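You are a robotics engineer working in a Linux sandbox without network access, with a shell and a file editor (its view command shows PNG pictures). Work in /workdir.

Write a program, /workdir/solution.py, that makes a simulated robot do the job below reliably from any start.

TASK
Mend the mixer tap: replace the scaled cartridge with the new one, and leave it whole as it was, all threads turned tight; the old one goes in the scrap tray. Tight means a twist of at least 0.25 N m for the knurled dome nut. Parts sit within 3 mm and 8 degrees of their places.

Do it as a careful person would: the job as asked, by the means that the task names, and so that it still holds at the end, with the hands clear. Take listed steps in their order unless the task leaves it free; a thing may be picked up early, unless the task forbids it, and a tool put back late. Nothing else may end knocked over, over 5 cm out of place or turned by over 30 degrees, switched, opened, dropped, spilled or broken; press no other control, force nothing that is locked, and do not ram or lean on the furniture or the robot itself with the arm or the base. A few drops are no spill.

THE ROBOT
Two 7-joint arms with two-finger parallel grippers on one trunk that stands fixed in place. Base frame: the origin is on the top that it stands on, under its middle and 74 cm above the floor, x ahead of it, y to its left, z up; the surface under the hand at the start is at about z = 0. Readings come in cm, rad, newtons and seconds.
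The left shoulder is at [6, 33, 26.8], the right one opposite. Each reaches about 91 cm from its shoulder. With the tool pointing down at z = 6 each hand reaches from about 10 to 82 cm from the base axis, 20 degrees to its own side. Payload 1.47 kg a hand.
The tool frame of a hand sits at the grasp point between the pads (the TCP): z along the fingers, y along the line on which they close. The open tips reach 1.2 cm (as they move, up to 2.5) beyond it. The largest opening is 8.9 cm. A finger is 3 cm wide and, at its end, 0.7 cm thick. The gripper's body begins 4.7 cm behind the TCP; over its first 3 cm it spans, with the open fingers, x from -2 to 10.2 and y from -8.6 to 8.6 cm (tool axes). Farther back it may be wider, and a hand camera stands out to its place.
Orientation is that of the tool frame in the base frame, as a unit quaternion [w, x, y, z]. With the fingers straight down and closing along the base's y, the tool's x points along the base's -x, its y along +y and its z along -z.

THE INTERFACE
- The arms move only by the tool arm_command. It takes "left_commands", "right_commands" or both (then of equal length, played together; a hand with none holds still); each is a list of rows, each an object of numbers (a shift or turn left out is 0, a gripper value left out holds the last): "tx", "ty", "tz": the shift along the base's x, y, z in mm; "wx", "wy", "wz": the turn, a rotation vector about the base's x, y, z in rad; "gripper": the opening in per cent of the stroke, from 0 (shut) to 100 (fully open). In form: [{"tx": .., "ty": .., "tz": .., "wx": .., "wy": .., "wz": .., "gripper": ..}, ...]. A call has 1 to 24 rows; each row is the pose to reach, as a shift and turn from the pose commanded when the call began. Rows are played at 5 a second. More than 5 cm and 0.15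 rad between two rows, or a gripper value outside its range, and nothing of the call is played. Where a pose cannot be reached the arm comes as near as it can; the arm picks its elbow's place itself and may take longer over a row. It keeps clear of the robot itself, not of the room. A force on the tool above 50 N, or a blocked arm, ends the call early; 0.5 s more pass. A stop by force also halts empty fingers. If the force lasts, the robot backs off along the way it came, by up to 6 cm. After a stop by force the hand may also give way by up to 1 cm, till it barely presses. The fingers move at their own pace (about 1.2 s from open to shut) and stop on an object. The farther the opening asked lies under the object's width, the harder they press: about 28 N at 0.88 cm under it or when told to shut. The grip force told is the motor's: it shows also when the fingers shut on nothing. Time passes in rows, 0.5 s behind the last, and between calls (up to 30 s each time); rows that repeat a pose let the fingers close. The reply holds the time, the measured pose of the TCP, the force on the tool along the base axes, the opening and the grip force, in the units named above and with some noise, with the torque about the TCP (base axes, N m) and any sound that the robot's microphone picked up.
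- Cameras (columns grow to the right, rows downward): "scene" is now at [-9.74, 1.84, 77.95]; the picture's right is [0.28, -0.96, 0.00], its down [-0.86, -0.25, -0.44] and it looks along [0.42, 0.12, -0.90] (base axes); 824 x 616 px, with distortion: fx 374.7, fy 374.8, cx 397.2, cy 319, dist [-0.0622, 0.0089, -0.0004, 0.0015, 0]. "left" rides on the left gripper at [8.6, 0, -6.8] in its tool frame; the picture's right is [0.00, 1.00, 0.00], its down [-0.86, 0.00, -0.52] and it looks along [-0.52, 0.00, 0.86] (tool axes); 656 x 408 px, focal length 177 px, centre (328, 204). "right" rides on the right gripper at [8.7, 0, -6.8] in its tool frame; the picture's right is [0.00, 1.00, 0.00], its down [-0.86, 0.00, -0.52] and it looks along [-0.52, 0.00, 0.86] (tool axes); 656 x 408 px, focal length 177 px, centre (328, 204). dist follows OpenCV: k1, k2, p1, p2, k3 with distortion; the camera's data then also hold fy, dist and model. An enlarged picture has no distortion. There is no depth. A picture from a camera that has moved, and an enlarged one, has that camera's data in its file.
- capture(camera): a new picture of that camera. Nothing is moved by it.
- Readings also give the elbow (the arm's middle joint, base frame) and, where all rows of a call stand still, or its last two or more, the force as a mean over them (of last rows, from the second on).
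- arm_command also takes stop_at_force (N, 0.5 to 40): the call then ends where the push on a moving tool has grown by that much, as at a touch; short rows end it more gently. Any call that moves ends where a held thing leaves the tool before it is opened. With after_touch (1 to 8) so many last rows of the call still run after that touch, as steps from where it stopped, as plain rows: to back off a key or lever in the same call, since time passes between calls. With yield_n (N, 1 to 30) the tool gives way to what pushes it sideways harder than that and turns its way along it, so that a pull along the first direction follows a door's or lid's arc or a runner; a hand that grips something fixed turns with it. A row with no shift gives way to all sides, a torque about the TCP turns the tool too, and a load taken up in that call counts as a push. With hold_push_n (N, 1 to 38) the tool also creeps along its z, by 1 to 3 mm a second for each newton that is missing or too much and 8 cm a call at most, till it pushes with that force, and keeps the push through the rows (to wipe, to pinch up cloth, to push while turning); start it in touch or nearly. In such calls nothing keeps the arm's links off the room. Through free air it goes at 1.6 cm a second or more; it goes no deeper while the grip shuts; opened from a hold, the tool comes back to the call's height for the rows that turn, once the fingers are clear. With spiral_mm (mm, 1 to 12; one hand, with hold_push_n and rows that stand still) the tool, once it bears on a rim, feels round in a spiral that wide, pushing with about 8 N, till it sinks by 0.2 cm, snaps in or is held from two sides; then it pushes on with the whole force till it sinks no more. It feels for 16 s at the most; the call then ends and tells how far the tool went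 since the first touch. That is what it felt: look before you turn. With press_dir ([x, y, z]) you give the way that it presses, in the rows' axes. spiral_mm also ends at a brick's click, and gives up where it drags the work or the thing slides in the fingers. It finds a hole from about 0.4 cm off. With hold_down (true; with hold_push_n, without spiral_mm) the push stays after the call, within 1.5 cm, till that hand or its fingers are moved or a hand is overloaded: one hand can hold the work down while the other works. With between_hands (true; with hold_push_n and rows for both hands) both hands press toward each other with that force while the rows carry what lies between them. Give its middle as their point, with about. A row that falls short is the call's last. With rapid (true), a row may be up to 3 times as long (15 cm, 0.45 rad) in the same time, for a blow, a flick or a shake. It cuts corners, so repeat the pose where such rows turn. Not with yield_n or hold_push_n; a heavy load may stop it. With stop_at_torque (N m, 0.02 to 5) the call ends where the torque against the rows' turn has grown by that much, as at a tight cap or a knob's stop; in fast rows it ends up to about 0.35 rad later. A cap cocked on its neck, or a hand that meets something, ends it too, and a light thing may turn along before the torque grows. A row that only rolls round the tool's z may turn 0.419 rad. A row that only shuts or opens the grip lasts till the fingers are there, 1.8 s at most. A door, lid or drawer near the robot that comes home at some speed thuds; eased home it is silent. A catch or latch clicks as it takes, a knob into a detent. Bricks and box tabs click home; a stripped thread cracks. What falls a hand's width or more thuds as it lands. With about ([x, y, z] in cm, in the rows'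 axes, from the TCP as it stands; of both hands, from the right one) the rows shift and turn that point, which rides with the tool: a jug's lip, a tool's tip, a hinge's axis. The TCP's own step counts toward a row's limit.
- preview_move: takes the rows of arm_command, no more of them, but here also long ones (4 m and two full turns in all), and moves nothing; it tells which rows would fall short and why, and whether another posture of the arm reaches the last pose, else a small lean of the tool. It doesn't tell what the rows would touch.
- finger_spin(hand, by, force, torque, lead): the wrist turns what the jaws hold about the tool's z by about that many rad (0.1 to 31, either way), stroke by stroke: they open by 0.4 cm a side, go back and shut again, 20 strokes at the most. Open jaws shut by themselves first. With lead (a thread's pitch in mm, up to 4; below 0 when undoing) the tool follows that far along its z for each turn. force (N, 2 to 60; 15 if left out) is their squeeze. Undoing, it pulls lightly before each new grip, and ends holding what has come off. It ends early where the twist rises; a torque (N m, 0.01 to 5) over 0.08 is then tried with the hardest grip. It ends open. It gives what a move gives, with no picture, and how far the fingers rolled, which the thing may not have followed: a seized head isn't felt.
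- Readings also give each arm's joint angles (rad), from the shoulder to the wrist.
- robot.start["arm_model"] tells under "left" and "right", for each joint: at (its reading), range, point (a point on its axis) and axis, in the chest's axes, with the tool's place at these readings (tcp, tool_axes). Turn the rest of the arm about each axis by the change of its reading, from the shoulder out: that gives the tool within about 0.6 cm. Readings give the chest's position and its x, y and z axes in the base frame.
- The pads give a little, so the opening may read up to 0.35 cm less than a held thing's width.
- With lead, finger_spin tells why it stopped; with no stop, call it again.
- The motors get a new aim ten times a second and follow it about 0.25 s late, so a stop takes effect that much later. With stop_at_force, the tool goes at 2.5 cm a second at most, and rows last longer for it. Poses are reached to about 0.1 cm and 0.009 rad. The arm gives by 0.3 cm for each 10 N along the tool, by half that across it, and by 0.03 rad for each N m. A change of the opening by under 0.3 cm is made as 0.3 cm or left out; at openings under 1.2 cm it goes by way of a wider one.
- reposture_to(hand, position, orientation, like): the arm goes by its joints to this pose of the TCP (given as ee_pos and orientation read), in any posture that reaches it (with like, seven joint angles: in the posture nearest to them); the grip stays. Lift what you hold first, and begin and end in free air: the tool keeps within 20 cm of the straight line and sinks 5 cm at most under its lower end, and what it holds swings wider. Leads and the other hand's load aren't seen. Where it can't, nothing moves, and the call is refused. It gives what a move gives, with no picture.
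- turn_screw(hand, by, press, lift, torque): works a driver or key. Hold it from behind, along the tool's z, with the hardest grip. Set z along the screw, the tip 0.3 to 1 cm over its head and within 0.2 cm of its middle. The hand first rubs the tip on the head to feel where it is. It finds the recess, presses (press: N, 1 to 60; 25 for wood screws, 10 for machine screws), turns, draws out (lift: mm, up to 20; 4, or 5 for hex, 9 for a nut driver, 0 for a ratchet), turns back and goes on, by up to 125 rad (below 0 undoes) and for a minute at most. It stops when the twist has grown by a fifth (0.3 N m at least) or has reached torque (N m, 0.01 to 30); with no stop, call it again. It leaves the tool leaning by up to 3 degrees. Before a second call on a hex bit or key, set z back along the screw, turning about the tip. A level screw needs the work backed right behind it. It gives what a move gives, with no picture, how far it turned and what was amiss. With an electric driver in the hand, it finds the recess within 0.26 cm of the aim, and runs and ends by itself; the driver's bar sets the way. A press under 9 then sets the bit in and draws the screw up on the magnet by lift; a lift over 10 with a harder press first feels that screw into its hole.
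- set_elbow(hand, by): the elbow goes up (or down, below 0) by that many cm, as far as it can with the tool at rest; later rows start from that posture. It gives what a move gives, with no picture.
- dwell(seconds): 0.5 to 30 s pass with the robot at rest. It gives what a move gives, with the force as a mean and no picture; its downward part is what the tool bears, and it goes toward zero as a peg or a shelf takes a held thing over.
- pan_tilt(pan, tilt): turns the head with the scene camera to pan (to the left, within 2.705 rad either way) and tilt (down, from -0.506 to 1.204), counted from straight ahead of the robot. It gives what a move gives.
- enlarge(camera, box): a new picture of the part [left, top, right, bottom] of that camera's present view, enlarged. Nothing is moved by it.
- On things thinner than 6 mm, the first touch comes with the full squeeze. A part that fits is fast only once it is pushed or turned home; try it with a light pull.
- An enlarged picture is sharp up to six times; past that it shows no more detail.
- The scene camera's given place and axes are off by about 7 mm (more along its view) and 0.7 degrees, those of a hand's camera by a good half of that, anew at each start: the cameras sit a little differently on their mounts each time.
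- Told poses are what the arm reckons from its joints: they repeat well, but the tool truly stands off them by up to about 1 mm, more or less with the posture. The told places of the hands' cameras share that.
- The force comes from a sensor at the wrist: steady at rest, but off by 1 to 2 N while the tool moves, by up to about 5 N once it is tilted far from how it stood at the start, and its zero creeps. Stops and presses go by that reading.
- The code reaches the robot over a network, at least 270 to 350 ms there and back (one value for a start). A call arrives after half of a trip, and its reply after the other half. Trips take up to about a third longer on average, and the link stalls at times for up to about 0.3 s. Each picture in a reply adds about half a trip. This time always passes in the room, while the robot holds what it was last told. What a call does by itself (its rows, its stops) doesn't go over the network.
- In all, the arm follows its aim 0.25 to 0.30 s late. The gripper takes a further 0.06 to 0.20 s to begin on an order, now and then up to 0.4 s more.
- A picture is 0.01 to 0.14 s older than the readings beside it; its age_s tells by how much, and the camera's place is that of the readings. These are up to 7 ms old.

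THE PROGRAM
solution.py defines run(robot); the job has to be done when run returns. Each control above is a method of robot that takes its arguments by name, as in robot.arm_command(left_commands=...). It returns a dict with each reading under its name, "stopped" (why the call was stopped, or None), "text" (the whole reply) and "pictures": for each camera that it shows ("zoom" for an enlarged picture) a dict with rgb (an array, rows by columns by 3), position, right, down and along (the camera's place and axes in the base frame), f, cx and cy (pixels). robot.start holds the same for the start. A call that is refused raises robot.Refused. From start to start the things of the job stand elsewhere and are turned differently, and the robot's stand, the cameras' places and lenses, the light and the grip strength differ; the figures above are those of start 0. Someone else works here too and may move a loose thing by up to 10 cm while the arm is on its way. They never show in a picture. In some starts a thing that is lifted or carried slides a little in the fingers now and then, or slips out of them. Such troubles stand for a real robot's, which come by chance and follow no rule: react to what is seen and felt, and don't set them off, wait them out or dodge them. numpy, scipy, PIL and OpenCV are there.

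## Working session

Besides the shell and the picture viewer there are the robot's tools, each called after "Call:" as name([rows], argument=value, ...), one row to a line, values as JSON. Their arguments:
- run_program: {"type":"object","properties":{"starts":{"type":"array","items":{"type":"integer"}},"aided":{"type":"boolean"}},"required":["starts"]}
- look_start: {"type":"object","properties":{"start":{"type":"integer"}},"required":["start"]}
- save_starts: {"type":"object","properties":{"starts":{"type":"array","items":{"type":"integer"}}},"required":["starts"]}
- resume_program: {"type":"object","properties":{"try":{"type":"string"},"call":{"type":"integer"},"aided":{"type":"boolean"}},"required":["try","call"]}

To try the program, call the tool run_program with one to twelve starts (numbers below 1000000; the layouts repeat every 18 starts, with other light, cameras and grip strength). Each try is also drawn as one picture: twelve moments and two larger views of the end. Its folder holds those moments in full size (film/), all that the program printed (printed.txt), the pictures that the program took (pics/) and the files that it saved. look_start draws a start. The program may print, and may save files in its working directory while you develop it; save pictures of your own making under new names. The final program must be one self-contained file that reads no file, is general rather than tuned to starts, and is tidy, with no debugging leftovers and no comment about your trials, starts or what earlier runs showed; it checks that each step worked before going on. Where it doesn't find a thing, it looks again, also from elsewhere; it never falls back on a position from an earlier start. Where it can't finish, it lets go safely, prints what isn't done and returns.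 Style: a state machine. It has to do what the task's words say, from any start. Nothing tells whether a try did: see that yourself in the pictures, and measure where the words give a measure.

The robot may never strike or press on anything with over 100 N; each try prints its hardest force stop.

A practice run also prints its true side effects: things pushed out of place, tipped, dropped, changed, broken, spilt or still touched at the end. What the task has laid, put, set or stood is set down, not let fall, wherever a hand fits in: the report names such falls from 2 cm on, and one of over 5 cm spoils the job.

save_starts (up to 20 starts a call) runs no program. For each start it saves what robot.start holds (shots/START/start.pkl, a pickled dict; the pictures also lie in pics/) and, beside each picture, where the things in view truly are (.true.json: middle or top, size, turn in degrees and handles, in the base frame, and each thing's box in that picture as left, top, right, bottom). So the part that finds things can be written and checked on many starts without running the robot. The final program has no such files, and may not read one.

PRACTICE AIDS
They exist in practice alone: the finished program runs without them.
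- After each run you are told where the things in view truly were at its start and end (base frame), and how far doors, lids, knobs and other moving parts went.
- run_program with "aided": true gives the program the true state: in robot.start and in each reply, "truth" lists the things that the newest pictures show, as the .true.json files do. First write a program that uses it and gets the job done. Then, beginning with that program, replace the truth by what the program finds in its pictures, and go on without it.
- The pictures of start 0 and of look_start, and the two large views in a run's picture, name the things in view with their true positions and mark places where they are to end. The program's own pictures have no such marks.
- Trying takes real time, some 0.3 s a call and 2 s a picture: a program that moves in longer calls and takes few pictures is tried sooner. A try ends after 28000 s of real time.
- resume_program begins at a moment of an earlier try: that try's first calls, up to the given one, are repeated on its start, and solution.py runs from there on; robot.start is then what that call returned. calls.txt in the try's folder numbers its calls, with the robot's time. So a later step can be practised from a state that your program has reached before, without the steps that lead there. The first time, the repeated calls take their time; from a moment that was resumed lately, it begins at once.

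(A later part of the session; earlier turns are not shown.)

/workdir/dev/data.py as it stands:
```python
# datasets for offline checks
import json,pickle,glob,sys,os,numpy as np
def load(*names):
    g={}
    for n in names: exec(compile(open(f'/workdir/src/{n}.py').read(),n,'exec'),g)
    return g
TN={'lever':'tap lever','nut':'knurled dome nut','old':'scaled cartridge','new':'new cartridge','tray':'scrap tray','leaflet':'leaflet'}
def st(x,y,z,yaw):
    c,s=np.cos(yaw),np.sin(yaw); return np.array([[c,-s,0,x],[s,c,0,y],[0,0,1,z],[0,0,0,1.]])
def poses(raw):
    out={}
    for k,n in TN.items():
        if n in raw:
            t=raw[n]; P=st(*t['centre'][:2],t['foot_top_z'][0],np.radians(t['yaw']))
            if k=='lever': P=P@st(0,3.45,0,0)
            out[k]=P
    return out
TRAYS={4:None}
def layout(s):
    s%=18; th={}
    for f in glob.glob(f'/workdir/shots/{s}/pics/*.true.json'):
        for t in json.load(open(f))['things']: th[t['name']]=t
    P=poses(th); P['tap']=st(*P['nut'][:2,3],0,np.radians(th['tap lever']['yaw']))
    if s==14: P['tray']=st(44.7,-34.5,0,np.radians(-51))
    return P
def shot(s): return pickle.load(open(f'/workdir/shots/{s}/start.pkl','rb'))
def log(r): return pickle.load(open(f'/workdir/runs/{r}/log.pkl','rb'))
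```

View /workdir/start0/pics/000_scene.png

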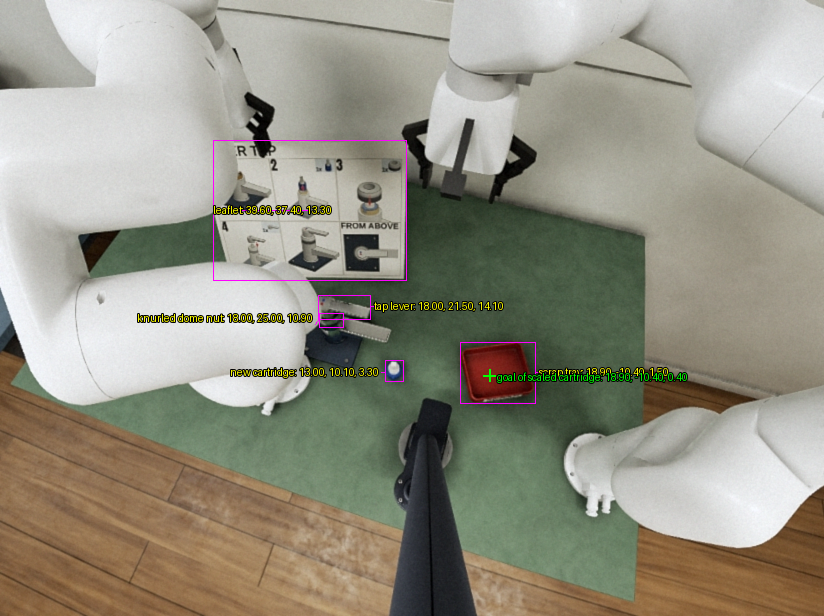

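```bash
cd /workdir && ls runs runs/014_start5 runs/014_start5/pics | head -80 && cat dev/tab.py && python dev/tab.py; cat runs/014_start12/printed.txt | head -120
```

```text
runs:
002_start1
003_start17
004_start3
005_start3
006_start3
007_start3
008_start3
009_start3
010_start3
011_start14
011_start3
012_start14
012_start3
013_start14
013_start3
014_start0
014_start10
014_start12
014_start5
015_start12

runs/014_start5:
calls.txt
film
film.png
log.pkl
pics
printed.txt
solution.py

runs/014_start5/pics:
000_left.json
000_left.png
000_right.json
000_right.png
000_scene.json
000_scene.png
008_scene.json
008_scene.png
009_left.json
009_left.png
010_right.json
010_right.png
019_zoom.json
019_zoom.png
020_zoom.json
020_zoom.png
025_zoom.json
025_zoom.png
026_zoom.json
026_zoom.png
031_zoom.json
031_zoom.png
032_zoom.json
032_zoom.png
037_right.json
037_right.png
038_zoom.json
038_zoom.png
042_zoom.json
042_zoom.png
045_zoom.json
045_zoom.png
050_zoom.json
050_zoom.png
051_right.json
051_right.png
057_zoom.json
057_zoom.png
062_right.json
062_right.png
063_zoom.json
063_zoom.png
067_zoom.json
067_zoom.png
112_zoom.json
112_zoom.png
114_zoom.json
114_zoom.png
import json,pickle,glob,cv2,numpy as np
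for s in range(18):
    th={}
    for f in glob.glob(f'shots/{s}/pics/*.true.json'):
        for t in json.load(open(f))['things']: th[t['name']]=t
    d=pickle.load(open(f'shots/{s}/start.pkl','rb'))
    print(s,'L',d['left_ee_pos'],'R',d['right_ee_pos'],d['head pan, tilt'],d['chest position'])
    for n,t in th.items():
        if n!='scrap': print('   ',n,t.get('centre'),t['size'],t['yaw'])
for c in ['scene','left','right']:
    ims=[cv2.imread(f'shots/{s}/pics/000_{c}.png') for s in range(18)]
    for k in range(3):
        sub=ims[k*6:k*6+6]
        sub=[cv2.resize(i,(660,int(660*i.shape[0]/i.shape[1]))) for i in sub]
        cv2.imwrite(f'dev/sheet_{c}_{k}.png',np.vstack([np.hstack(sub[:3]),np.hstack(sub[3:])]))
0 L [32.55, 42.36, 35.65] R [31.62, 5.48, 37.34] [0.286, 1.121] [-0.01, -0.01, 26.77]
    new cartridge [13.0, 10.1, 3.3] [4.0, 3.5, 6.5] 11.0
    knurled dome nut [18.0, 25.0, 10.9] [5.2, 5.2, 2.6] 0.0
    tap lever [18.0, 21.5, 14.1] [3.8, 10.7, 3.4] 0.0
    leaflet [39.6, 37.4, 13.3] [42.0, 19.3, 26.5] -75.0
    scrap tray [18.9, -10.4, 1.5] [13.0, 11.0, 3.0] -65.0
1 L [31.43, 45.19, 43.54] R [31.68, 4.61, 40.13] [0.215, 1.103] [0.0, 0.0, 26.8]
    new cartridge [21.1, 26.3, 3.3] [4.0, 3.5, 6.5] -143.0
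    knurled dome nut [33.9, 22.6, 10.9] [5.2, 5.2, 2.6] -45.0
    tap lever [31.5, 20.2, 14.1] [3.8, 10.7, 3.4] -45.0
    leaflet [52.7, 6.1, 13.3] [42.0, 19.3, 26.5] -130.0
    scrap tray [20.8, 10.5, 1.5] [13.0, 11.0, 3.0] -53.0
2 L [31.1, 23.79, 42.32] R [31.97, -2.88, 36.67] [0.063, 1.201] [0.0, 0.01, 26.79]
    new cartridge [11.0, 1.2, 3.3] [4.0, 3.5, 6.5] 122.0
    knurled dome nut [18.0, 15.0, 10.9] [5.2, 5.2, 2.6] 0.0
    tap lever [18.0, 11.5, 14.1] [3.8, 10.7, 3.4] 0.0
    leaflet [49.8, 3.4, 13.3] [42.0, 19.3, 26.5] -103.0
    scrap tray [18.8, -15.9, 1.5] [13.0, 11.0, 3.0] -118.0
3 L [38.78, 44.21, 43.63] R [38.98, 3.91, 33.75] [-0.005, 1.117] [0.01, -0.01, 26.79]
    new cartridge [15.7, 23.6, 3.3] [4.0, 3.5, 6.5] -70.0
    knurled dome nut [23.0, 15.0, 10.9] [5.2, 5.2, 2.6] 0.0
    tap lever [23.0, 11.5, 14.1] [3.8, 10.7, 3.4] 0.0
    leaflet [53.1, 4.7, 13.3] [42.0, 19.3, 26.5] -69.0
    scrap tray [29.2, -13.9, 1.5] [13.0, 11.0, 3.0] -87.0
4 L [34.68, 39.99, 37.27] R [46.18, 2.82, 35.59] [0.236, 1.124] [0.0, 0.01, 26.81]
    new cartridge [18.6, 25.5, 3.3] [4.0, 3.5, 6.5] -87.0
    knurled dome nut [33.9, 22.6, 10.9] [5.2, 5.2, 2.6] -45.0
    tap lever [31.5, 20.2, 14.1] [3.8, 10.7, 3.4] -45.0
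    leaflet [50.4, 11.0, 13.3] [42.0, 19.3, 26.5] -129.0
5 L [38.64, -6.29, 31.36] R [37.42, -48.87, 37.59] [-0.689, 1.014] [-0.0, -0.01, 26.79]
    new cartridge [29.5, -32.1, 3.3] [4.0, 3.5, 6.5] -7.0
    knurled dome nut [23.0, -15.0, 10.9] [5.2, 5.2, 2.6] 0.0
    tap lever [23.0, -18.5, 14.1] [3.8, 10.7, 3.4] 0.0
    leaflet [50.8, -11.6, 13.3] [42.0, 19.3, 26.5] -102.0
    scrap tray [17.2, -47.9, 1.5] [13.0, 11.0, 3.0] -92.0
6 L [39.15, -1.62, 36.78] R [35.73, -29.39, 34.89] [-0.229, 1.016] [-0.01, 0.0, 26.81]
    new cartridge [30.7, -1.2, 3.3] [4.0, 3.5, 6.5] 9.0
    knurled dome nut [19.8, -8.5, 10.9] [5.2, 5.2, 2.6] 45.0
    tap lever [22.2, -10.9, 14.1] [3.8, 10.7, 3.4] 45.0
    leaflet [48.1, 4.2, 13.3] [42.0, 19.3, 26.5] -50.0
    scrap tray [49.8, -26.6, 1.5] [13.0, 11.0, 3.0] -67.0
7 L [34.75, 53.75, 36.06] R [31.65, 4.92, 37.89] [0.052, 1.115] [-0.0, 0.01, 26.78]
    new cartridge [18.0, 14.4, 3.3] [4.0, 3.5, 6.5] 73.0
    knurled dome nut [33.9, 22.6, 10.9] [5.2, 5.2, 2.6] -45.0
    tap lever [31.5, 20.2, 14.1] [3.8, 10.7, 3.4] -45.0
    scrap tray [23.7, -0.5, 1.5] [13.0, 11.0, 3.0] 160.0
    leaflet [56.4, 12.6, 13.3] [42.0, 19.3, 26.5] -118.0
8 L [34.59, 47.84, 41.93] R [39.17, 0.73, 38.07] [0.066, 1.051] [-0.01, -0.0, 26.81]
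    new cartridge [23.6, 12.4, 3.3] [4.0, 3.5, 6.5] -132.0
    knurled dome nut [33.9, 22.6, 10.9] [5.2, 5.2, 2.6] -45.0
    tap lever [31.5, 20.2, 14.1] [3.8, 10.7, 3.4] -45.0
    leaflet [60.5, 14.3, 13.3] [42.0, 19.3, 26.5] -116.0
    scrap tray [25.1, -2.2, 1.5] [13.0, 11.0, 3.0] -51.0
9 L [39.1, -1.68, 40.44] R [30.25, -40.51, 41.7] [-0.517, 0.909] [-0.0, -0.03, 26.78]
    new cartridge [46.5, -27.2, 3.3] [4.0, 3.5, 6.5] -11.0
    knurled dome nut [34.0, -22.6, 10.9] [5.2, 5.2, 2.6] 45.0
    tap lever [36.4, -25.1, 14.1] [3.8, 10.7, 3.4] 45.0
    leaflet [50.9, 5.7, 13.3] [42.0, 19.3, 26.5] -37.0
10 L [31.78, 22.92, 40.97] R [38.72, -5.55, 33.52] [0.063, 1.077] [0.0, -0.0, 26.8]
    new cartridge [11.0, 1.0, 3.3] [4.0, 3.5, 6.5] -133.0
    knurled dome nut [18.0, 10.0, 10.9] [5.2, 5.2, 2.6] 0.0
    tap lever [18.0, 6.5, 14.1] [3.8, 10.7, 3.4] 0.0
    leaflet [51.4, 10.8, 13.3] [42.0, 19.3, 26.5] -100.0
    scrap tray [24.3, -12.0, 1.5] [13.0, 11.0, 3.0] -140.0
11 L [39.12, -1.61, 36.78] R [37.09, -52.0, 37.39] [-0.44, 0.911] [-0.02, -0.01, 26.8]
    new cartridge [48.5, -52.0, 3.3] [4.0, 3.5, 6.5] -138.0
    knurled dome nut [34.0, -22.6, 10.9] [5.2, 5.2, 2.6] 45.0
    tap lever [36.4, -25.1, 14.1] [3.8, 10.7, 3.4] 45.0
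    leaflet [49.9, -0.1, 13.3] [42.0, 19.3, 26.5] -47.0
    scrap tray [55.0, -33.9, 1.5] [13.0, 11.0, 3.0] -28.0
12 L [38.99, -3.87, 31.33] R [35.31, -53.44, 37.72] [-0.41, 1.094] [0.02, 0.01, 26.81]
    new cartridge [27.8, -19.1, 3.3] [4.0, 3.5, 6.5] 55.0
    knurled dome nut [23.0, -5.0, 10.9] [5.2, 5.2, 2.6] 0.0
    tap lever [23.0, -8.5, 14.1] [3.8, 10.7, 3.4] 0.0
    leaflet [49.8, 0.8, 13.3] [42.0, 19.3, 26.5] -92.0
    scrap tray [20.8, -38.7, 1.5] [13.0, 11.0, 3.0] -105.0
13 L [31.71, -4.74, 38.49] R [36.86, -40.64, 39.12] [-0.567, 1.051] [-0.0, -0.01, 26.81]
    new cartridge [20.2, -29.8, 3.3] [4.0, 3.5, 6.5] -167.0
    knurled dome nut [19.8, -8.5, 10.9] [5.2, 5.2, 2.6] 45.0
    tap lever [22.2, -10.9, 14.1] [3.8, 10.7, 3.4] 45.0
    leaflet [36.8, 6.1, 13.3] [42.0, 19.3, 26.5] -25.0
    scrap tray [36.3, -39.7, 1.5] [13.0, 11.0, 3.0] -79.0
14 L [46.22, -1.18, 35.18] R [35.37, -50.23, 42.68] [-0.445, 1.011] [0.0, 0.01, 26.81]
    new cartridge [18.5, -40.4, 3.3] [4.0, 3.5, 6.5] 101.0
    knurled dome nut [26.9, -15.5, 10.9] [5.2, 5.2, 2.6] 45.0
    tap lever [29.3, -18.0, 14.1] [3.8, 10.7, 3.4] 45.0
    leaflet [49.5, -8.0, 13.3] [42.0, 19.3, 26.5] -38.0
15 L [32.09, 37.07, 37.1] R [31.86, 3.51, 43.36] [-0.012, 1.199] [-0.0, 0.0, 26.78]
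    new cartridge [13.2, 18.5, 3.3] [4.0, 3.5, 6.5] -140.0
    knurled dome nut [26.9, 22.6, 10.9] [5.2, 5.2, 2.6] -45.0
    tap lever [24.4, 20.2, 14.1] [3.8, 10.7, 3.4] -45.0
    leaflet [48.8, 11.6, 13.3] [42.0, 19.3, 26.5] -126.0
16 L [44.28, 46.08, 33.91] R [38.56, 6.82, 35.42] [0.052, 1.21] [-0.01, 0.0, 26.8]
    new cartridge [3.1, 14.3, 3.3] [4.0, 3.5, 6.5] 132.0
    knurled dome nut [26.9, 15.6, 10.9] [5.2, 5.2, 2.6] -45.0
    tap lever [24.4, 13.1, 14.1] [3.8, 10.7, 3.4] -45.0
    leaflet [52.8, 0.1, 13.3] [42.0, 19.3, 26.5] -150.0
    scrap tray [12.5, -4.6, 1.5] [13.0, 11.0, 3.0] -130.0
17 L [35.06, 17.47, 33.5] R [36.14, -15.13, 42.29] [-0.021, 1.176] [0.0, -0.0, 26.81]
    new cartridge [22.4, -5.2, 3.3] [4.0, 3.5, 6.5] -21.0
    knurled dome nut [18.0, 10.0, 10.9] [5.2, 5.2, 2.6] 0.0
    tap lever [18.0, 6.5, 14.1] [3.8, 10.7, 3.4] 0.0
    leaflet [49.2, 2.0, 13.3] [42.0, 19.3, 26.5] -94.0
    scrap tray [23.5, -18.8, 1.5] [13.0, 11.0, 3.0] -57.0
found ['lever', 'nut', 'new', 'tray', 'leaflet'] [97.93 95.24 86.05 71.5  83.33 90.05 90.86]
60.5 gripped lever p=[23.01 -5.05 15.14] yaw=90 w=3.8 F=[0.  0.2 0.7] []
    inhand gripped lever d(tool) [ 0.   -0.01  0.  ] tilt 0 dyaw 0 w 3.8  
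63.7 lifted p=[22.97 -5.07 19.15] yaw=90 w=3.8 F=[ 0.1  0.3 -1.1] ['heard: pop']
    inhand lifted lever d(tool) [ 0.02  0.03 -0.09] tilt 0 dyaw 0 w 3.8  
    inhand carried lever d(tool) [ 0.06  0.02 -0.05] tilt 0 dyaw 0 w 3.8  
75.6 down p=[23.02 11.03  2.71] yaw=-0 w=3.8 F=[0.  0.3 0.5] ['stopped in row 6 (right hand): the force on the tool changed by as much as was asked; the commanded ']
    put lever [23. 11.  0.] {'name': 'tap lever', 'centre': [19.6, 11.0, 1.7], 'size': [3.8, 10.7, 3.4], 'yaw': -90.0, 'tilt': 0, 'foot_top_z': [0.0, 3.4]}
90.4 gripped nut p=[23.03 -4.97 12.15] yaw=60 w=5.28 F=[0.1 0.2 0.6] []
    inhand gripped nut d(tool) [-0.04 -0.02 -0.02] tilt 0 dyaw 0 w 5.28  
93.3 stroke 2.6 M=[-0.07 -0.03 -0.04] p=[23.01 -5.04 12.19] yaw=-152 w=5.28 F=[0.2 0.4 0.2] []
95.1 pull p=[23.01 -5.04 12.19] yaw=-152 w=5.28 F=[0.  0.  0.3] ['stopped in row 4 (right hand): the force on the tool changed by as much as was asked; the commanded ']
108.4 stroke 7.8 M=[-0.11 -0.04 -0.04] p=[23.02 -5.01 12.38] yaw=-152 w=5.28 F=[-1.4 -1.1  4.7] []
110.4 pull p=[23.02 -5.01 12.37] yaw=-152 w=5.28 F=[ 0.3  2.4 -1.3] ['stopped in row 5 (right hand): the force on the tool changed by as much as was asked; the commanded ']
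123.2 stroke 13.0 M=[ 0.13  0.16 -0.05] p=[23.02 -5.02 12.43] yaw=-152 w=5.25 F=[-0.2 -2.8  4.5] []
124.8 pull p=[23.02 -5.03 12.43] yaw=-152 w=5.25 F=[-0.7  0.4  1. ] ['stopped in row 4 (right hand): the force on the tool changed by as much as was asked; the commanded ']
136.7 stroke 18.2 M=[ 0.35  0.2  -0.03] p=[23.08 -4.98 12.66] yaw=-152 w=5.2 F=[ 1.4 -6.1  6.4] []
137.8 pull p=[23.08 -4.97 12.63] yaw=-152 w=5.2 F=[-0.3 -3.7  3.4] ['stopped in row 1 (right hand): the force on the tool changed by as much as was asked; the commanded ']
150.7 stroke 23.4 M=[-0.03  0.06 -0.04] p=[23.02 -5.   12.67] yaw=-152 w=5.28 F=[ 0.  -1.7  3.1] []
152.5 pull p=[23.02 -5.   12.67] yaw=-152 w=5.28 F=[0.1 0.2 0. ] ['stopped in row 5 (right hand): the force on the tool changed by as much as was asked; the commanded ']
165.4 stroke 28.6 M=[-0.06  0.01  0.  ] p=[23.01 -5.02 12.75] yaw=-152 w=5.28 F=[0.1 0.7 0. ] []
168.3 pull p=[22.97 -5.01 13.67] yaw=-152 w=5.28 F=[ 0.   0.4 -1. ] []
    inhand undone nut d(tool) [-0.03 -0.    0.  ] tilt 0 dyaw 49 w 5.28  
170.6 lifted p=[22.98 -5.01 18.38] yaw=-152 w=5.28 F=[ 0.2  0.4 -0.9] []
    inhand lifted nut d(tool) [-0.02  0.    0.01] tilt 0 dyaw 49 w 5.28  
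    inhand carried nut d(tool) [ 0.03 -0.01 -0.01] tilt 0 dyaw 49 w 5.28  
185.1 down p=[31.03 19.02  2.6 ] yaw=59 w=5.28 F=[0.4 0.4 0.4] ['stopped in row 6 (right hand): the force on the tool changed by as much as was asked; the commanded ']
    put nut [31. 19.  0.] {'name': 'knurled dome nut', 'centre': [31.0, 19.0, 1.3], 'size': [5.2, 5.2, 2.6], 'yaw': 48.0, 'tilt': 0, 'foot_top_z': [0.0, 2.6]}
LEANING old
200.0 gripped old p=[23.03 -4.37 14.88] yaw=90 w=1.0 F=[1.2 0.3 0.9] []
    inhand gripped old d(tool) [-0.01 -0.04  0.03] tilt 0 dyaw 0 w 1.0  
203.2 lifted p=[23.01 -4.39 19.87] yaw=90 w=1.0 F=[ 0.1  0.  -0.5] []
    inhand lifted old d(tool) [ 0.03 -0.01  0.  ] tilt 0 dyaw 0 w 1.0  
    inhand carried old d(tool) [ 0.    0.04 -0.03] tilt 0 dyaw 0 w 1.0  
215.1 down p=[ 21.41 -39.02   7.57] yaw=-30 w=1.0 F=[0.5 0.2 0.6] ['stopped in row 5 (right hand): the force on the tool changed by as much as was asked; the commanded ']
    put old [ 20.8 -38.7   0.4] {'name': 'scaled cartridge', 'centre': [20.8, -38.7, 3.7], 'size': [4.0, 3.5, 6.5], 'yaw': -120.0, 'tilt': 0, 'foot_top_z': [0.4, 6.9]}
    tray now {'name': 'scrap tray', 'centre': [20.8, -38.7, 1.5], 'size': [13.0, 11.0, 3.0], 'yaw': -105.0, 'tilt': 0, 'foot_top_z': [0.0, 3.0]}
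233.0 gripped new p=[ 27.81 -19.1    6.98] yaw=145 w=1.0 F=[0.4 0.4 0.3] []
    inhand gripped new d(tool) [-0.   -0.03  0.03] tilt 0 dyaw 0 w 1.0  
234.9 lifted p=[ 27.76 -19.12   9.91] yaw=145 w=1.0 F=[ 0.4  0.2 -0.4] []
    inhand lifted new d(tool) [-0.03  0.01 -0.04] tilt 0 dyaw 0 w 1.0  
    inhand over new d(tool) [ 0.01 -0.01 -0.02] tilt 0 dyaw 0 w 1.0  
245.4 touch dz=1.96 p=[23.   -4.96 16.61] yaw=90 w=1.0 F=[ 1.   1.6 -1.3] ['stopped in row 10 (right hand): the force on the tool changed by as much as was asked; the commanded']
      push dz=1.96 xy=[0.01 0.05] F=[-0.8 -1.5  4.8] []
      push dz=1.91 xy=[0.03 0.08] F=[-1.6 -2.4 10.3] []
      push dz=1.68 xy=[0.05 0.04] F=[-2.1 -3.3 11.7] []
      push dz=1.50 xy=[0.06 0.04] F=[-0.4 -3.3 13. ] []
      push dz=1.47 xy=[0.08 0.04] F=[-3.5 -5.3 19.6] []
      push dz=1.39 xy=[0.03 0.05] F=[-1.3 -3.9 18.7] []
      push dz=1.06 xy=[0.06 0.04] F=[-3.  -3.7 19.4] []
      push dz=0.87 xy=[0.01 0.03] F=[-0.7 -2.4 18.4] []
      push dz=0.58 xy=[0.03 0.04] F=[-0.4 -1.9 18.3] []
      push dz=0.36 xy=[0.05 0.02] F=[-1.4 -1.3 18.4] []
      push dz=0.03 xy=[0.03 0.03] F=[-0.4 -2.2 18.4] []
      push dz=0.02 xy=[0.03 0.03] F=[-2.7 -0.9 22.1] []
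      push dz=0.02 xy=[0.04 0.04] F=[-1.6 -4.1 26.5] []
266.5 eased p=[23.03 -4.98 14.67] yaw=90 w=1.0 F=[ 0.7  1.  -2.4] []
    inhand seated new d(tool) [-0.09 -0.08  0.02] tilt 0 dyaw 0 w 1.0  
    mounted {'name': 'new cartridge', 'centre': [23.0, -5.0, 11.0], 'size': [4.0, 3.5, 6.5], 'yaw': 0.0, 'tilt': 0, 'foot_top_z': [7.7, 14.2]}
281.7 gripped nut p=[31.01 18.99  2.53] yaw=78 w=5.28 F=[0.5 0.3 0.3] []
    inhand gripped nut d(tool) [ 0.1  -0.03 -0.03] tilt 0 dyaw 0 w 5.28  
283.6 lifted p=[30.97 18.89  5.54] yaw=78 w=5.28 F=[ 0.4  0.1 -1.1] []
    inhand lifted nut d(tool) [ 0.09 -0.09 -0.02] tilt 0 dyaw 0 w 5.28  
    inhand over nut d(tool) [0.01 0.02 0.04] tilt 0 dyaw 1 w 5.28  
292.9 touch dz=0.56 p=[22.99 -5.07 12.73] yaw=60 w=5.28 F=[ 0.  -0.5  1.1] ['stopped in row 15 (right hand): the force on the tool changed by as much as was asked; the commanded']
360.5 spin dz=-0.04 p=[23.05 -5.   12.13] yaw=-140 w=6.6 F=[0.3 0.2 0.5] ['fingers rolled: 19.199', 'strokes: 7']
       {'name': 'knurled dome nut', 'centre': [23.0, -5.0, 11.1], 'size': [5.2, 5.2, 2.6], 'yaw': 11.0, 'tilt': 0, 'foot_top_z': [9.8, 12.4]}
399.1 spin dz=-0.21 p=[23.   -5.01 11.96] yaw=-74 w=6.65 F=[0.4 0.  0.4] ['fingers rolled: 5.393', 'strokes: 4', 'stopped: the twist at the wrist rose to the torque asked for']
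       {'name': 'knurled dome nut', 'centre': [23.0, -5.0, 10.9], 'size': [5.2, 5.2, 2.6], 'yaw': 24.0, 'tilt': 0, 'foot_top_z': [9.6, 12.2]}
    mounted {'name': 'knurled dome nut', 'centre': [23.0, -5.0, 10.9], 'size': [5.2, 5.2, 2.6], 'yaw': 24.0, 'tilt': 0, 'foot_top_z': [9.6, 12.2]}
416.7 gripped lever p=[23.04 10.98  2.75] yaw=0 w=3.8 F=[0.3 0.  0.8] []
    inhand gripped lever d(tool) [ 0.02 -0.02  0.01] tilt 0 dyaw 0 w 3.8  
418.6 lifted p=[23.04 10.99  5.7 ] yaw=0 w=3.8 F=[ 0.4 -0.1 -0.7] []
    inhand lifted lever d(tool) [ 0.02 -0.11 -0.04] tilt 0 dyaw 0 w 3.8  
    inhand over lever d(tool) [0.01 0.01 0.04] tilt 0 dyaw -1 w 3.8  
430.6 touch dz=0.13 p=[23.02 -5.01 15.27] yaw=90 w=3.8 F=[ 0.1 -0.6  0.9] ['stopped in row 11 (right hand): the force on the tool changed by as much as was asked; the commanded']
      push dz=0.12 xy=[0.04 0.  ] F=[-1.7 -3.4  8.2] []
      push dz=0.11 xy=[ 0.04 -0.01] F=[-2.2 -3.1 11.7] []
      push dz=0.11 xy=[0.05 0.  ] F=[-4.  -6.  18.4] []
      push dz=0.08 xy=[0.04 0.01] F=[-2.8 -7.4 23.5] []
      push dz=-0.29 xy=[0.06 0.04] F=[-3.2 -3.4 21. ] []
      push dz=-0.30 xy=[0.04 0.05] F=[-2.3 -5.5 25.9] []
      push dz=-0.64 xy=[0.01 0.07] F=[-3.3 -2.2 25.5] []
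      push dz=-0.65 xy=[0.02 0.08] F=[-4.7 -5.4 32.3] []
      push dz=-0.65 xy=[0.01 0.08] F=[-2.  -5.3 33.5] []
      push dz=-0.65 xy=[0.01 0.07] F=[-2.1 -5.1 36.6] []
447.1 eased p=[23.01 -4.93 14.51] yaw=90 w=3.8 F=[ 0.  -0.3  1.3] []
    inhand seated lever d(tool) [-0.05  0.04 -0.73] tilt 0 dyaw -1 w 3.8 SLID {'name': 'tap lever', 'centre': [23.0, -8.4, 14.2], 'size': [3.8, 10.7, 3.4], 'yaw': -1.0, 'tilt': 0, 'foot_top_z': [12.5, 16.0]}
449.4 tug p=[23.   -4.95 14.76] yaw=90 w=3.8 F=[ 0.3  0.1 -0.9] []
    mounted {'name': 'tap lever', 'centre': [23.2, -8.4, 14.2], 'size': [3.8, 10.7, 3.4], 'yaw': 3.0, 'tilt': 1, 'foot_top_z': [12.4, 16.0]}
DONE
```

```bash
cd /workdir && grep -n "finger_spin" runs/*/solution.py | cut -c1-230 | sort -t: -k3 -u | head -12; grep -h "spin\|undo\|rolled" runs/00[5-9]*/printed.txt runs/011*/printed.txt | cut -c1-260 | head -30; echo; cat runs/015_start12/printed.txt | cut -c1-220 | head -40; grep -h "STOPPED\|LOST\|lost" runs/014*/printed.txt | cut -c1-300
```

```text
runs/010_start3/solution.py:659:            r=s.link.call('finger_spin',hand=arm.side,by=-31,force=40,lead=-1.5); arm.aim=arm.pose; s.say('spin')
runs/013_start14/solution.py:698:            r=s.link.call('finger_spin',hand=arm.side,by=12.5,force=40,lead=1.5,torque=0.45); arm.aim=arm.pose; s.say(f'spin dz={arm.pose[2,3]-t[2,3]:.2f}')
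runs/010_start3/solution.py:679:            r=s.link.call('finger_spin',hand=arm.side,by=31,force=40,lead=1.5,torque=0.45); arm.aim=arm.pose; s.say(f'spin dz={arm.pose[2,3]-t[2,3]:.2f}')
runs/005_start3/solution.py:85:        r=x.call('finger_spin',hand=h,by=-3.14,force=40,lead=-1.5); x.show(h); x.truth('nut')
runs/006_start3/solution.py:64:        r=x.call('finger_spin',hand=h,by=-6.28,force=40,lead=-1.5); x.show(h); x.truth('nut')
      ['fingers rolled: -3.142', 'strokes: 2']
      ['fingers rolled: -3.142', 'strokes: 3']
      ['fingers rolled: -3.142', 'strokes: 3']
      ['fingers rolled: -3.142', 'strokes: 3']
      ['fingers rolled: -6.283', 'strokes: 3']
      ['fingers rolled: -6.283', 'strokes: 3']
      ['fingers rolled: -3.316', 'strokes: 2', 'stopped: it has come off its thread and is still held']
fingers rolled: -3.316
    inhand undone nut d(tool) [-0.01  0.05  0.1 ] tilt 0 dyaw 68 w 5.25  
    inhand undone nut d(tool) [ 0.04 -0.    0.07] tilt 0 dyaw 67 w 5.28  

start 452.6 [23.01, -4.89, 20.28] [0.4, -0.1, 0.3] 5.6 []
['stopped', 'text', 't', 'left_ee_pos', 'left_orientation', 'left_ft_force', 'left_moment', 'left_grip_width', 'left_grasp_force', 'left_joint angles', 'left_elbow', 'right_ee_pos', 'right_orientation', 'right_ft_force',
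shut 454.7 [23.01, -4.89, 20.26] [0.4, -0.1, 0.3] 0.0 []
touch 457.8 [23.02, -4.88, 17.71] [0.4, -0.2, 0.6] 0.0 ["stopped in row 11 (right hand): the force on the tool changed by as much as was asked; the commanded pose now lies on the row's line, as far along as the tool got"
    [{'name': 'tap lever', 'centre': [23.2, -8.4, 14.2], 'size': [3.8, 10.7, 3.4], 'yaw': 4.0, 'tilt': 0, 'foot_top_z': [12.5, 16.0]}]
push 459.8 [23.04, -4.86, 17.7] [0.2, -0.5, 3.0] 0.0 []
push 461.3 [23.03, -4.88, 17.69] [0.4, 0.0, 4.4] 0.0 []
push 462.8 [23.05, -4.85, 17.69] [-0.9, -2.0, 7.1] 0.0 []
push 464.3 [23.05, -4.87, 17.68] [-0.8, -1.7, 8.6] 0.0 []
push 465.8 [23.05, -4.86, 17.67] [-1.3, -2.6, 10.9] 0.0 []
push 467.3 [23.06, -4.87, 17.66] [-1.7, -3.4, 12.7] 0.0 []
push 468.8 [23.05, -4.87, 17.65] [-2.2, -5.0, 15.2] 0.0 []
push 470.4 [23.03, -4.87, 17.64] [-1.0, -5.8, 17.1] 0.0 []
push 471.9 [23.03, -4.87, 17.64] [-1.3, -6.0, 17.1] 0.0 []
push 473.4 [23.05, -4.86, 17.63] [-2.0, -7.2, 19.7] 0.0 []
push 474.9 [23.05, -4.86, 17.62] [-1.9, -8.0, 21.4] 0.0 []
push 476.5 [23.06, -4.85, 17.62] [-2.3, -8.9, 23.5] 0.0 []
push 477.9 [23.08, -4.85, 17.61] [-2.8, -9.9, 25.7] 0.0 []
push 479.5 [23.07, -4.88, 17.53] [-4.2, -10.7, 27.7] 0.0 ['heard: snap']
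    [{'name': 'tap lever', 'centre': [23.2, -8.4, 14.1], 'size': [3.8, 10.7, 3.4], 'yaw': 4.0, 'tilt': 1, 'foot_top_z': [12.3, 15.9]}]
up 482.1 [22.98, -4.93, 19.27] [0.4, -0.1, 0.4] 5.55 []
    [{'name': 'tap lever', 'centre': [23.2, -8.4, 14.1], 'size': [3.8, 10.7, 3.4], 'yaw': 4.0, 'tilt': 1, 'foot_top_z': [12.3, 15.9]}]
down 484.8 [23.0, -4.91, 15.09] [0.2, 0.0, 0.5] 5.55 []
shut 486.5 [23.02, -4.92, 15.12] [0.5, 0.0, 0.8] 3.8 []
pull 488.8 [23.02, -4.92, 15.12] [1.2, 1.6, -2.2] 3.8 []
pull 490.3 [23.02, -4.92, 15.12] [1.7, 2.4, -5.0] 3.8 []
pull 491.8 [23.02, -4.92, 15.12] [2.3, 3.6, -7.3] 3.8 []
pull 493.3 [23.02, -4.92, 15.13] [3.2, 4.8, -9.7] 3.8 []
pull 494.9 [23.04, -4.92, 15.69] [0.4, 0.0, -0.9] 3.8 ['heard: pop']
pull 496.4 [23.04, -4.93, 15.73] [0.4, 0.0, -0.9] 3.8 []
pull 497.9 [23.02, -4.91, 15.9] [0.4, -0.1, -1.0] 3.8 []
pull 499.4 [23.03, -4.91, 15.95] [0.3, -0.2, -0.9] 3.8 []
pull 500.9 [23.02, -4.9, 16.04] [0.5, -0.2, -0.9] 3.8 []
pull 502.4 [23.02, -4.93, 16.21] [0.4, -0.1, -1.0] 3.8 []
    [{'name': 'tap lever', 'centre': [23.2, -8.4, 15.2], 'size': [3.8, 10.7, 3.4], 'yaw': 4.0, 'tilt': 0, 'foot_top_z': [13.5, 17.0]}]
194.7 LOST p=[18.03 10.05 19.66] yaw=90 w=0.0 F=[0.3 0.4 0.6] ['stopped in row 9 (right hand): the held thing left the tool; the commanded pose is now the measured ']
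    s.say('LOST'); s.link.call('dwell',seconds=2); s.shot('lost',s.arm.side); s.shot('lost','scene'); print(s.raw.get(TN[n])); raise Setback('lost')
<run_path>.Setback: lost
172.5 STOPPED p=[30.84 -3.94 18.29] yaw=103 w=2.04 F=[-0.5 -0.5  0.1] ['heard: thud', 'stopped in row 13 (right hand): the held thing left the tool; the commanded pose is now the measured']
172.5 LOST p=[30.84 -3.94 18.29] yaw=103 w=2.04 F=[-0.5 -0.5  0.1] ['heard: thud', 'stopped in row 13 (right hand): the held thing left the tool; the commanded pose is now the measured']
    s.say('LOST'); s.link.call('dwell',seconds=2); s.shot('lost',s.arm.side); s.shot('lost','scene'); print(s.raw.get(TN[n])); raise Setback('lost')
<run_path>.Setback: lost
```

```bash
cd /workdir && cat runs/011_start3/calls.txt | sed -n 55,80p | cut -c1-200; tail -42 runs/015_start12/solution.py | head -60; cat dev/p1.py; python - <<'E'
import pickle
d=pickle.load(open('/workdir/shots/0/start.pkl','rb'))
print({k:(v if k not in('pictures','text') else '') for k,v in d.items()})
print({k:v for k,v in d['pictures']['right'].items() if k!='rgb'})
E
```

```text
55 93.7 s arm_command
56 97.1 s arm_command
57 99.2 s arm_command
58 102.6 s arm_command
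59 103.8 s arm_command
60 104.8 s arm_command
61 108.2 s arm_command
62 110.4 s arm_command
63 113.8 s arm_command
64 115.2 s arm_command
65 116.2 s arm_command
66 119.6 s arm_command
67 121.7 s arm_command
68 125.1 s arm_command
69 126.9 s arm_command
70 127.9 s arm_command
71 131.3 s arm_command
72 133.5 s arm_command
73 136.9 s arm_command
74 137.9 s arm_command
75 138.2 s enlarge
76 140.4 s arm_command
77 140.7 s enlarge
78 141.1 s capture
79 141.6 s capture
import numpy as np
def run(robot):
    def say(t,r): print(t,r['t'],r['right_ee_pos'],r['right_ft_force'],r['right_grip_width'],[x for x in r['text'].split('\n') if 'heard' in x or 'stopped' in x])
    def truth():
        r=robot.enlarge(camera='right',box=[228,140,428,265]); print('   ',[t for t in r['truth'] if t['name']=='tap lever'])
    say('start',robot.start); print(list(robot.start))
    r=robot.arm_command(right_commands=[{'gripper':0}]); say('shut',r)
    r=robot.arm_command(right_commands=[{'tz':-3.0*(i+1)} for i in range(14)],stop_at_force=3); say('touch',r); truth()
    for i in range(14):
        r=robot.arm_command(right_commands=[{'tz':-1.0}]*3); say('push',r)
        if 'click' in r['text'] or r['right_ft_force'][2]>38: break
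    truth()
    r=robot.arm_command(right_commands=[{'tz':20.0},{'tz':30.0,'gripper':63},{'tz':30.0}]); say('up',r); truth()
    dz=(15.1-r['right_ee_pos'][2])*10
    r=robot.arm_command(right_commands=[{'tz':dz*(i+1)/6} for i in range(6)]); say('down',r)
    r=robot.arm_command(right_commands=[{'gripper':0}]); say('shut',r)
    for i in range(10):
        r=robot.arm_command(right_commands=[{'tz':1.0}]*3); say('pull',r)
    truth()
import sys,time; sys.path.insert(0,'/workdir/dev')
from data import *
t0=time.time(); globals().update(load('a_geom','b_arm','c_parts','d_vision','e_plan')); print('load',time.time()-t0,{k:len(v) for k,v in GRIPS.items()})
np.set_printoptions(precision=2,suppress=True,linewidth=190,legacy='1.25')
for n,P in [('nut',TOPPLED['nut'][0]),('nut',TOPPLED['nut'][1]),('new',TOPPLED['new'][0]),('lever',TOPPLED['lever'][0]),('lever',TOPPLED['lever'][36]),('lever',TOPPLED['lever'][72])]:
    t0=time.time(); out=[]
    for g in GRIPS[n]:
        T=P@g.tool
        if lean_of(T)<MOST_LEAN and abs(T[2,1])<.3 and clears_ground(T,g.width) and (n!='new' or g.width>2):
            S=stance(n,g)
            if S is not None: out.append((np.degrees(tilt_of(S)),g.cost,np.degrees(lean_of(T)),np.degrees(lean_of(S@g.tool)),g.width,carry(S,SHAPES[n].middle)[2],g))
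    out.sort(key=lambda o:o[:2]); print(n,round(np.degrees(tilt_of(P))),len(out),round(time.time()-t0,1)); k=0; seen=set()
    for o in out:
        key=tuple(np.round(o[:6]))
        if key not in seen and fits_round(n,o[-1]): seen.add(key); print('   resid,cost,lean1,lean2,w,zmid',np.array(o[:6])); k+=1
        if k>5: break
{'stopped': None, 'text': '', 't': 0.0, 'left_ee_pos': [32.55, 42.36, 35.65], 'left_orientation': [0.0, 0.0, 1.0, 0.0], 'left_ft_force': [0.1, 0.1, 0.0], 'left_moment': [-0.01, 0.01, 0.0], 'left_grip_width': 8.88, 'left_grasp_force': 0.1, 'left_joint angles': [-0.906, -0.726, 0.361, 2.239, 0.236, 1.595, 2.515], 'left_elbow': [-2.28, 19.41, 52.0], 'right_ee_pos': [31.62, 5.48, 37.34], 'right_orientation': [0.0, 0.0, 1.0, 0.0], 'right_ft_force': [-0.1, -0.1, 0.0], 'right_moment': [0.02, -0.01, 0.0], 'right_grip_width': 8.88, 'right_grasp_force': 0.1, 'right_joint angles': [0.908, -0.044, 0.073, 1.676, 0.003, 1.511, -2.159], 'right_elbow': [8.11, -29.7, 56.3], 'chest position': [-0.01, -0.01, 26.77], 'chest axes': [[1.0, -0.0002, 0.0], [0.0002, 1.0, 0.0], [0.0, 0.0, 1.0]], 'head pan, tilt': [0.286, 1.121], 'pictures': '', 'arm_model': {'left': {'at': [-0.906, -0.72658, 0.36076, 2.23978, 0.23614, 1.59488, 2.51572], 'range': [[-3.05433, 3.05433], [-2.02458, 2.05949], [-3.05433, 3.05433], [-0.05236, 3.15905], [-3.05433, 3.05433], [-1.65806, 3.10669], [-3.05433, 3.05433]], 'point': [[6.0, 33.0, 0.0], [6.0, 33.0, 0.0], [-6.01, 17.68, 21.9], [-2.28, 19.43, 25.17], [26.39, 37.89, 33.52], [26.39, 37.89, 33.52], [32.55, 42.35, 23.82]], 'axis': [[0.0, 0.0, -1.0], [-0.7871, 0.6169, 0.0], [0.4098, 0.5229, -0.7474], [-0.5737, 0.7848, 0.2345], [-0.8105, -0.5853, -0.024], [-0.5855, 0.8107, 0.0006], [0.0004, -0.0005, 1.0]], 'slides': [False, False, False, False, False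, False, False], 'tcp': [32.54, 42.36, 8.84], 'tool_axes': [[-1.0, 0.0004, 0.0004], [0.0004, 1.0, 0.0005], [-0.0004, 0.0005, -1.0]]}, 'right': {'at': [0.90827, -0.04451, 0.0733, 1.67464, 0.00279, 1.51058, -2.15984], 'range': [[-3.05433, 3.05433], [-2.02458, 2.05949], [-3.05433, 3.05433], [-0.05236, 3.15905], [-3.05433, 3.05433], [-1.65806, 3.10669], [-3.05433, 3.05433]], 'point': [[6.0, -33.0, 0.0], [6.0, -33.0, 0.0], [5.2, -34.03, 29.27], [8.11, -29.67, 29.51], [27.36, -0.85, 35.2], [27.36, -0.85, 35.2], [31.59, 5.47, 25.51]], 'axis': [[0.0, 0.0, 1.0], [-0.7884, 0.6151, 0.0], [-0.0273, -0.035, 0.999], [-0.8313, 0.5558, -0.0033], [0.5549, 0.8298, -0.0595], [-0.8312, 0.5559, -0.0004], [0.0007, 0.0003, -1.0]], 'slides': [False, False, False, False, False, False, False], 'tcp': [31.6, 5.48, 10.53], 'tool_axes': [[-1.0, 0.0005, -0.0007], [0.0005, 1.0, 0.0003], [0.0007, 0.0003, -1.0]]}}}
{'position': array([22.95,  5.49, 44.11]), 'right': array([2.e-04, 1.e+00, 5.e-04]), 'down': array([ 8.552e-01, -4.000e-04,  5.183e-01]), 'along': array([ 5.183e-01,  3.000e-04, -8.552e-01]), 'f': 176.7, 'cx': 328.0, 'cy': 204.0, 'age_s': 0.13}
```

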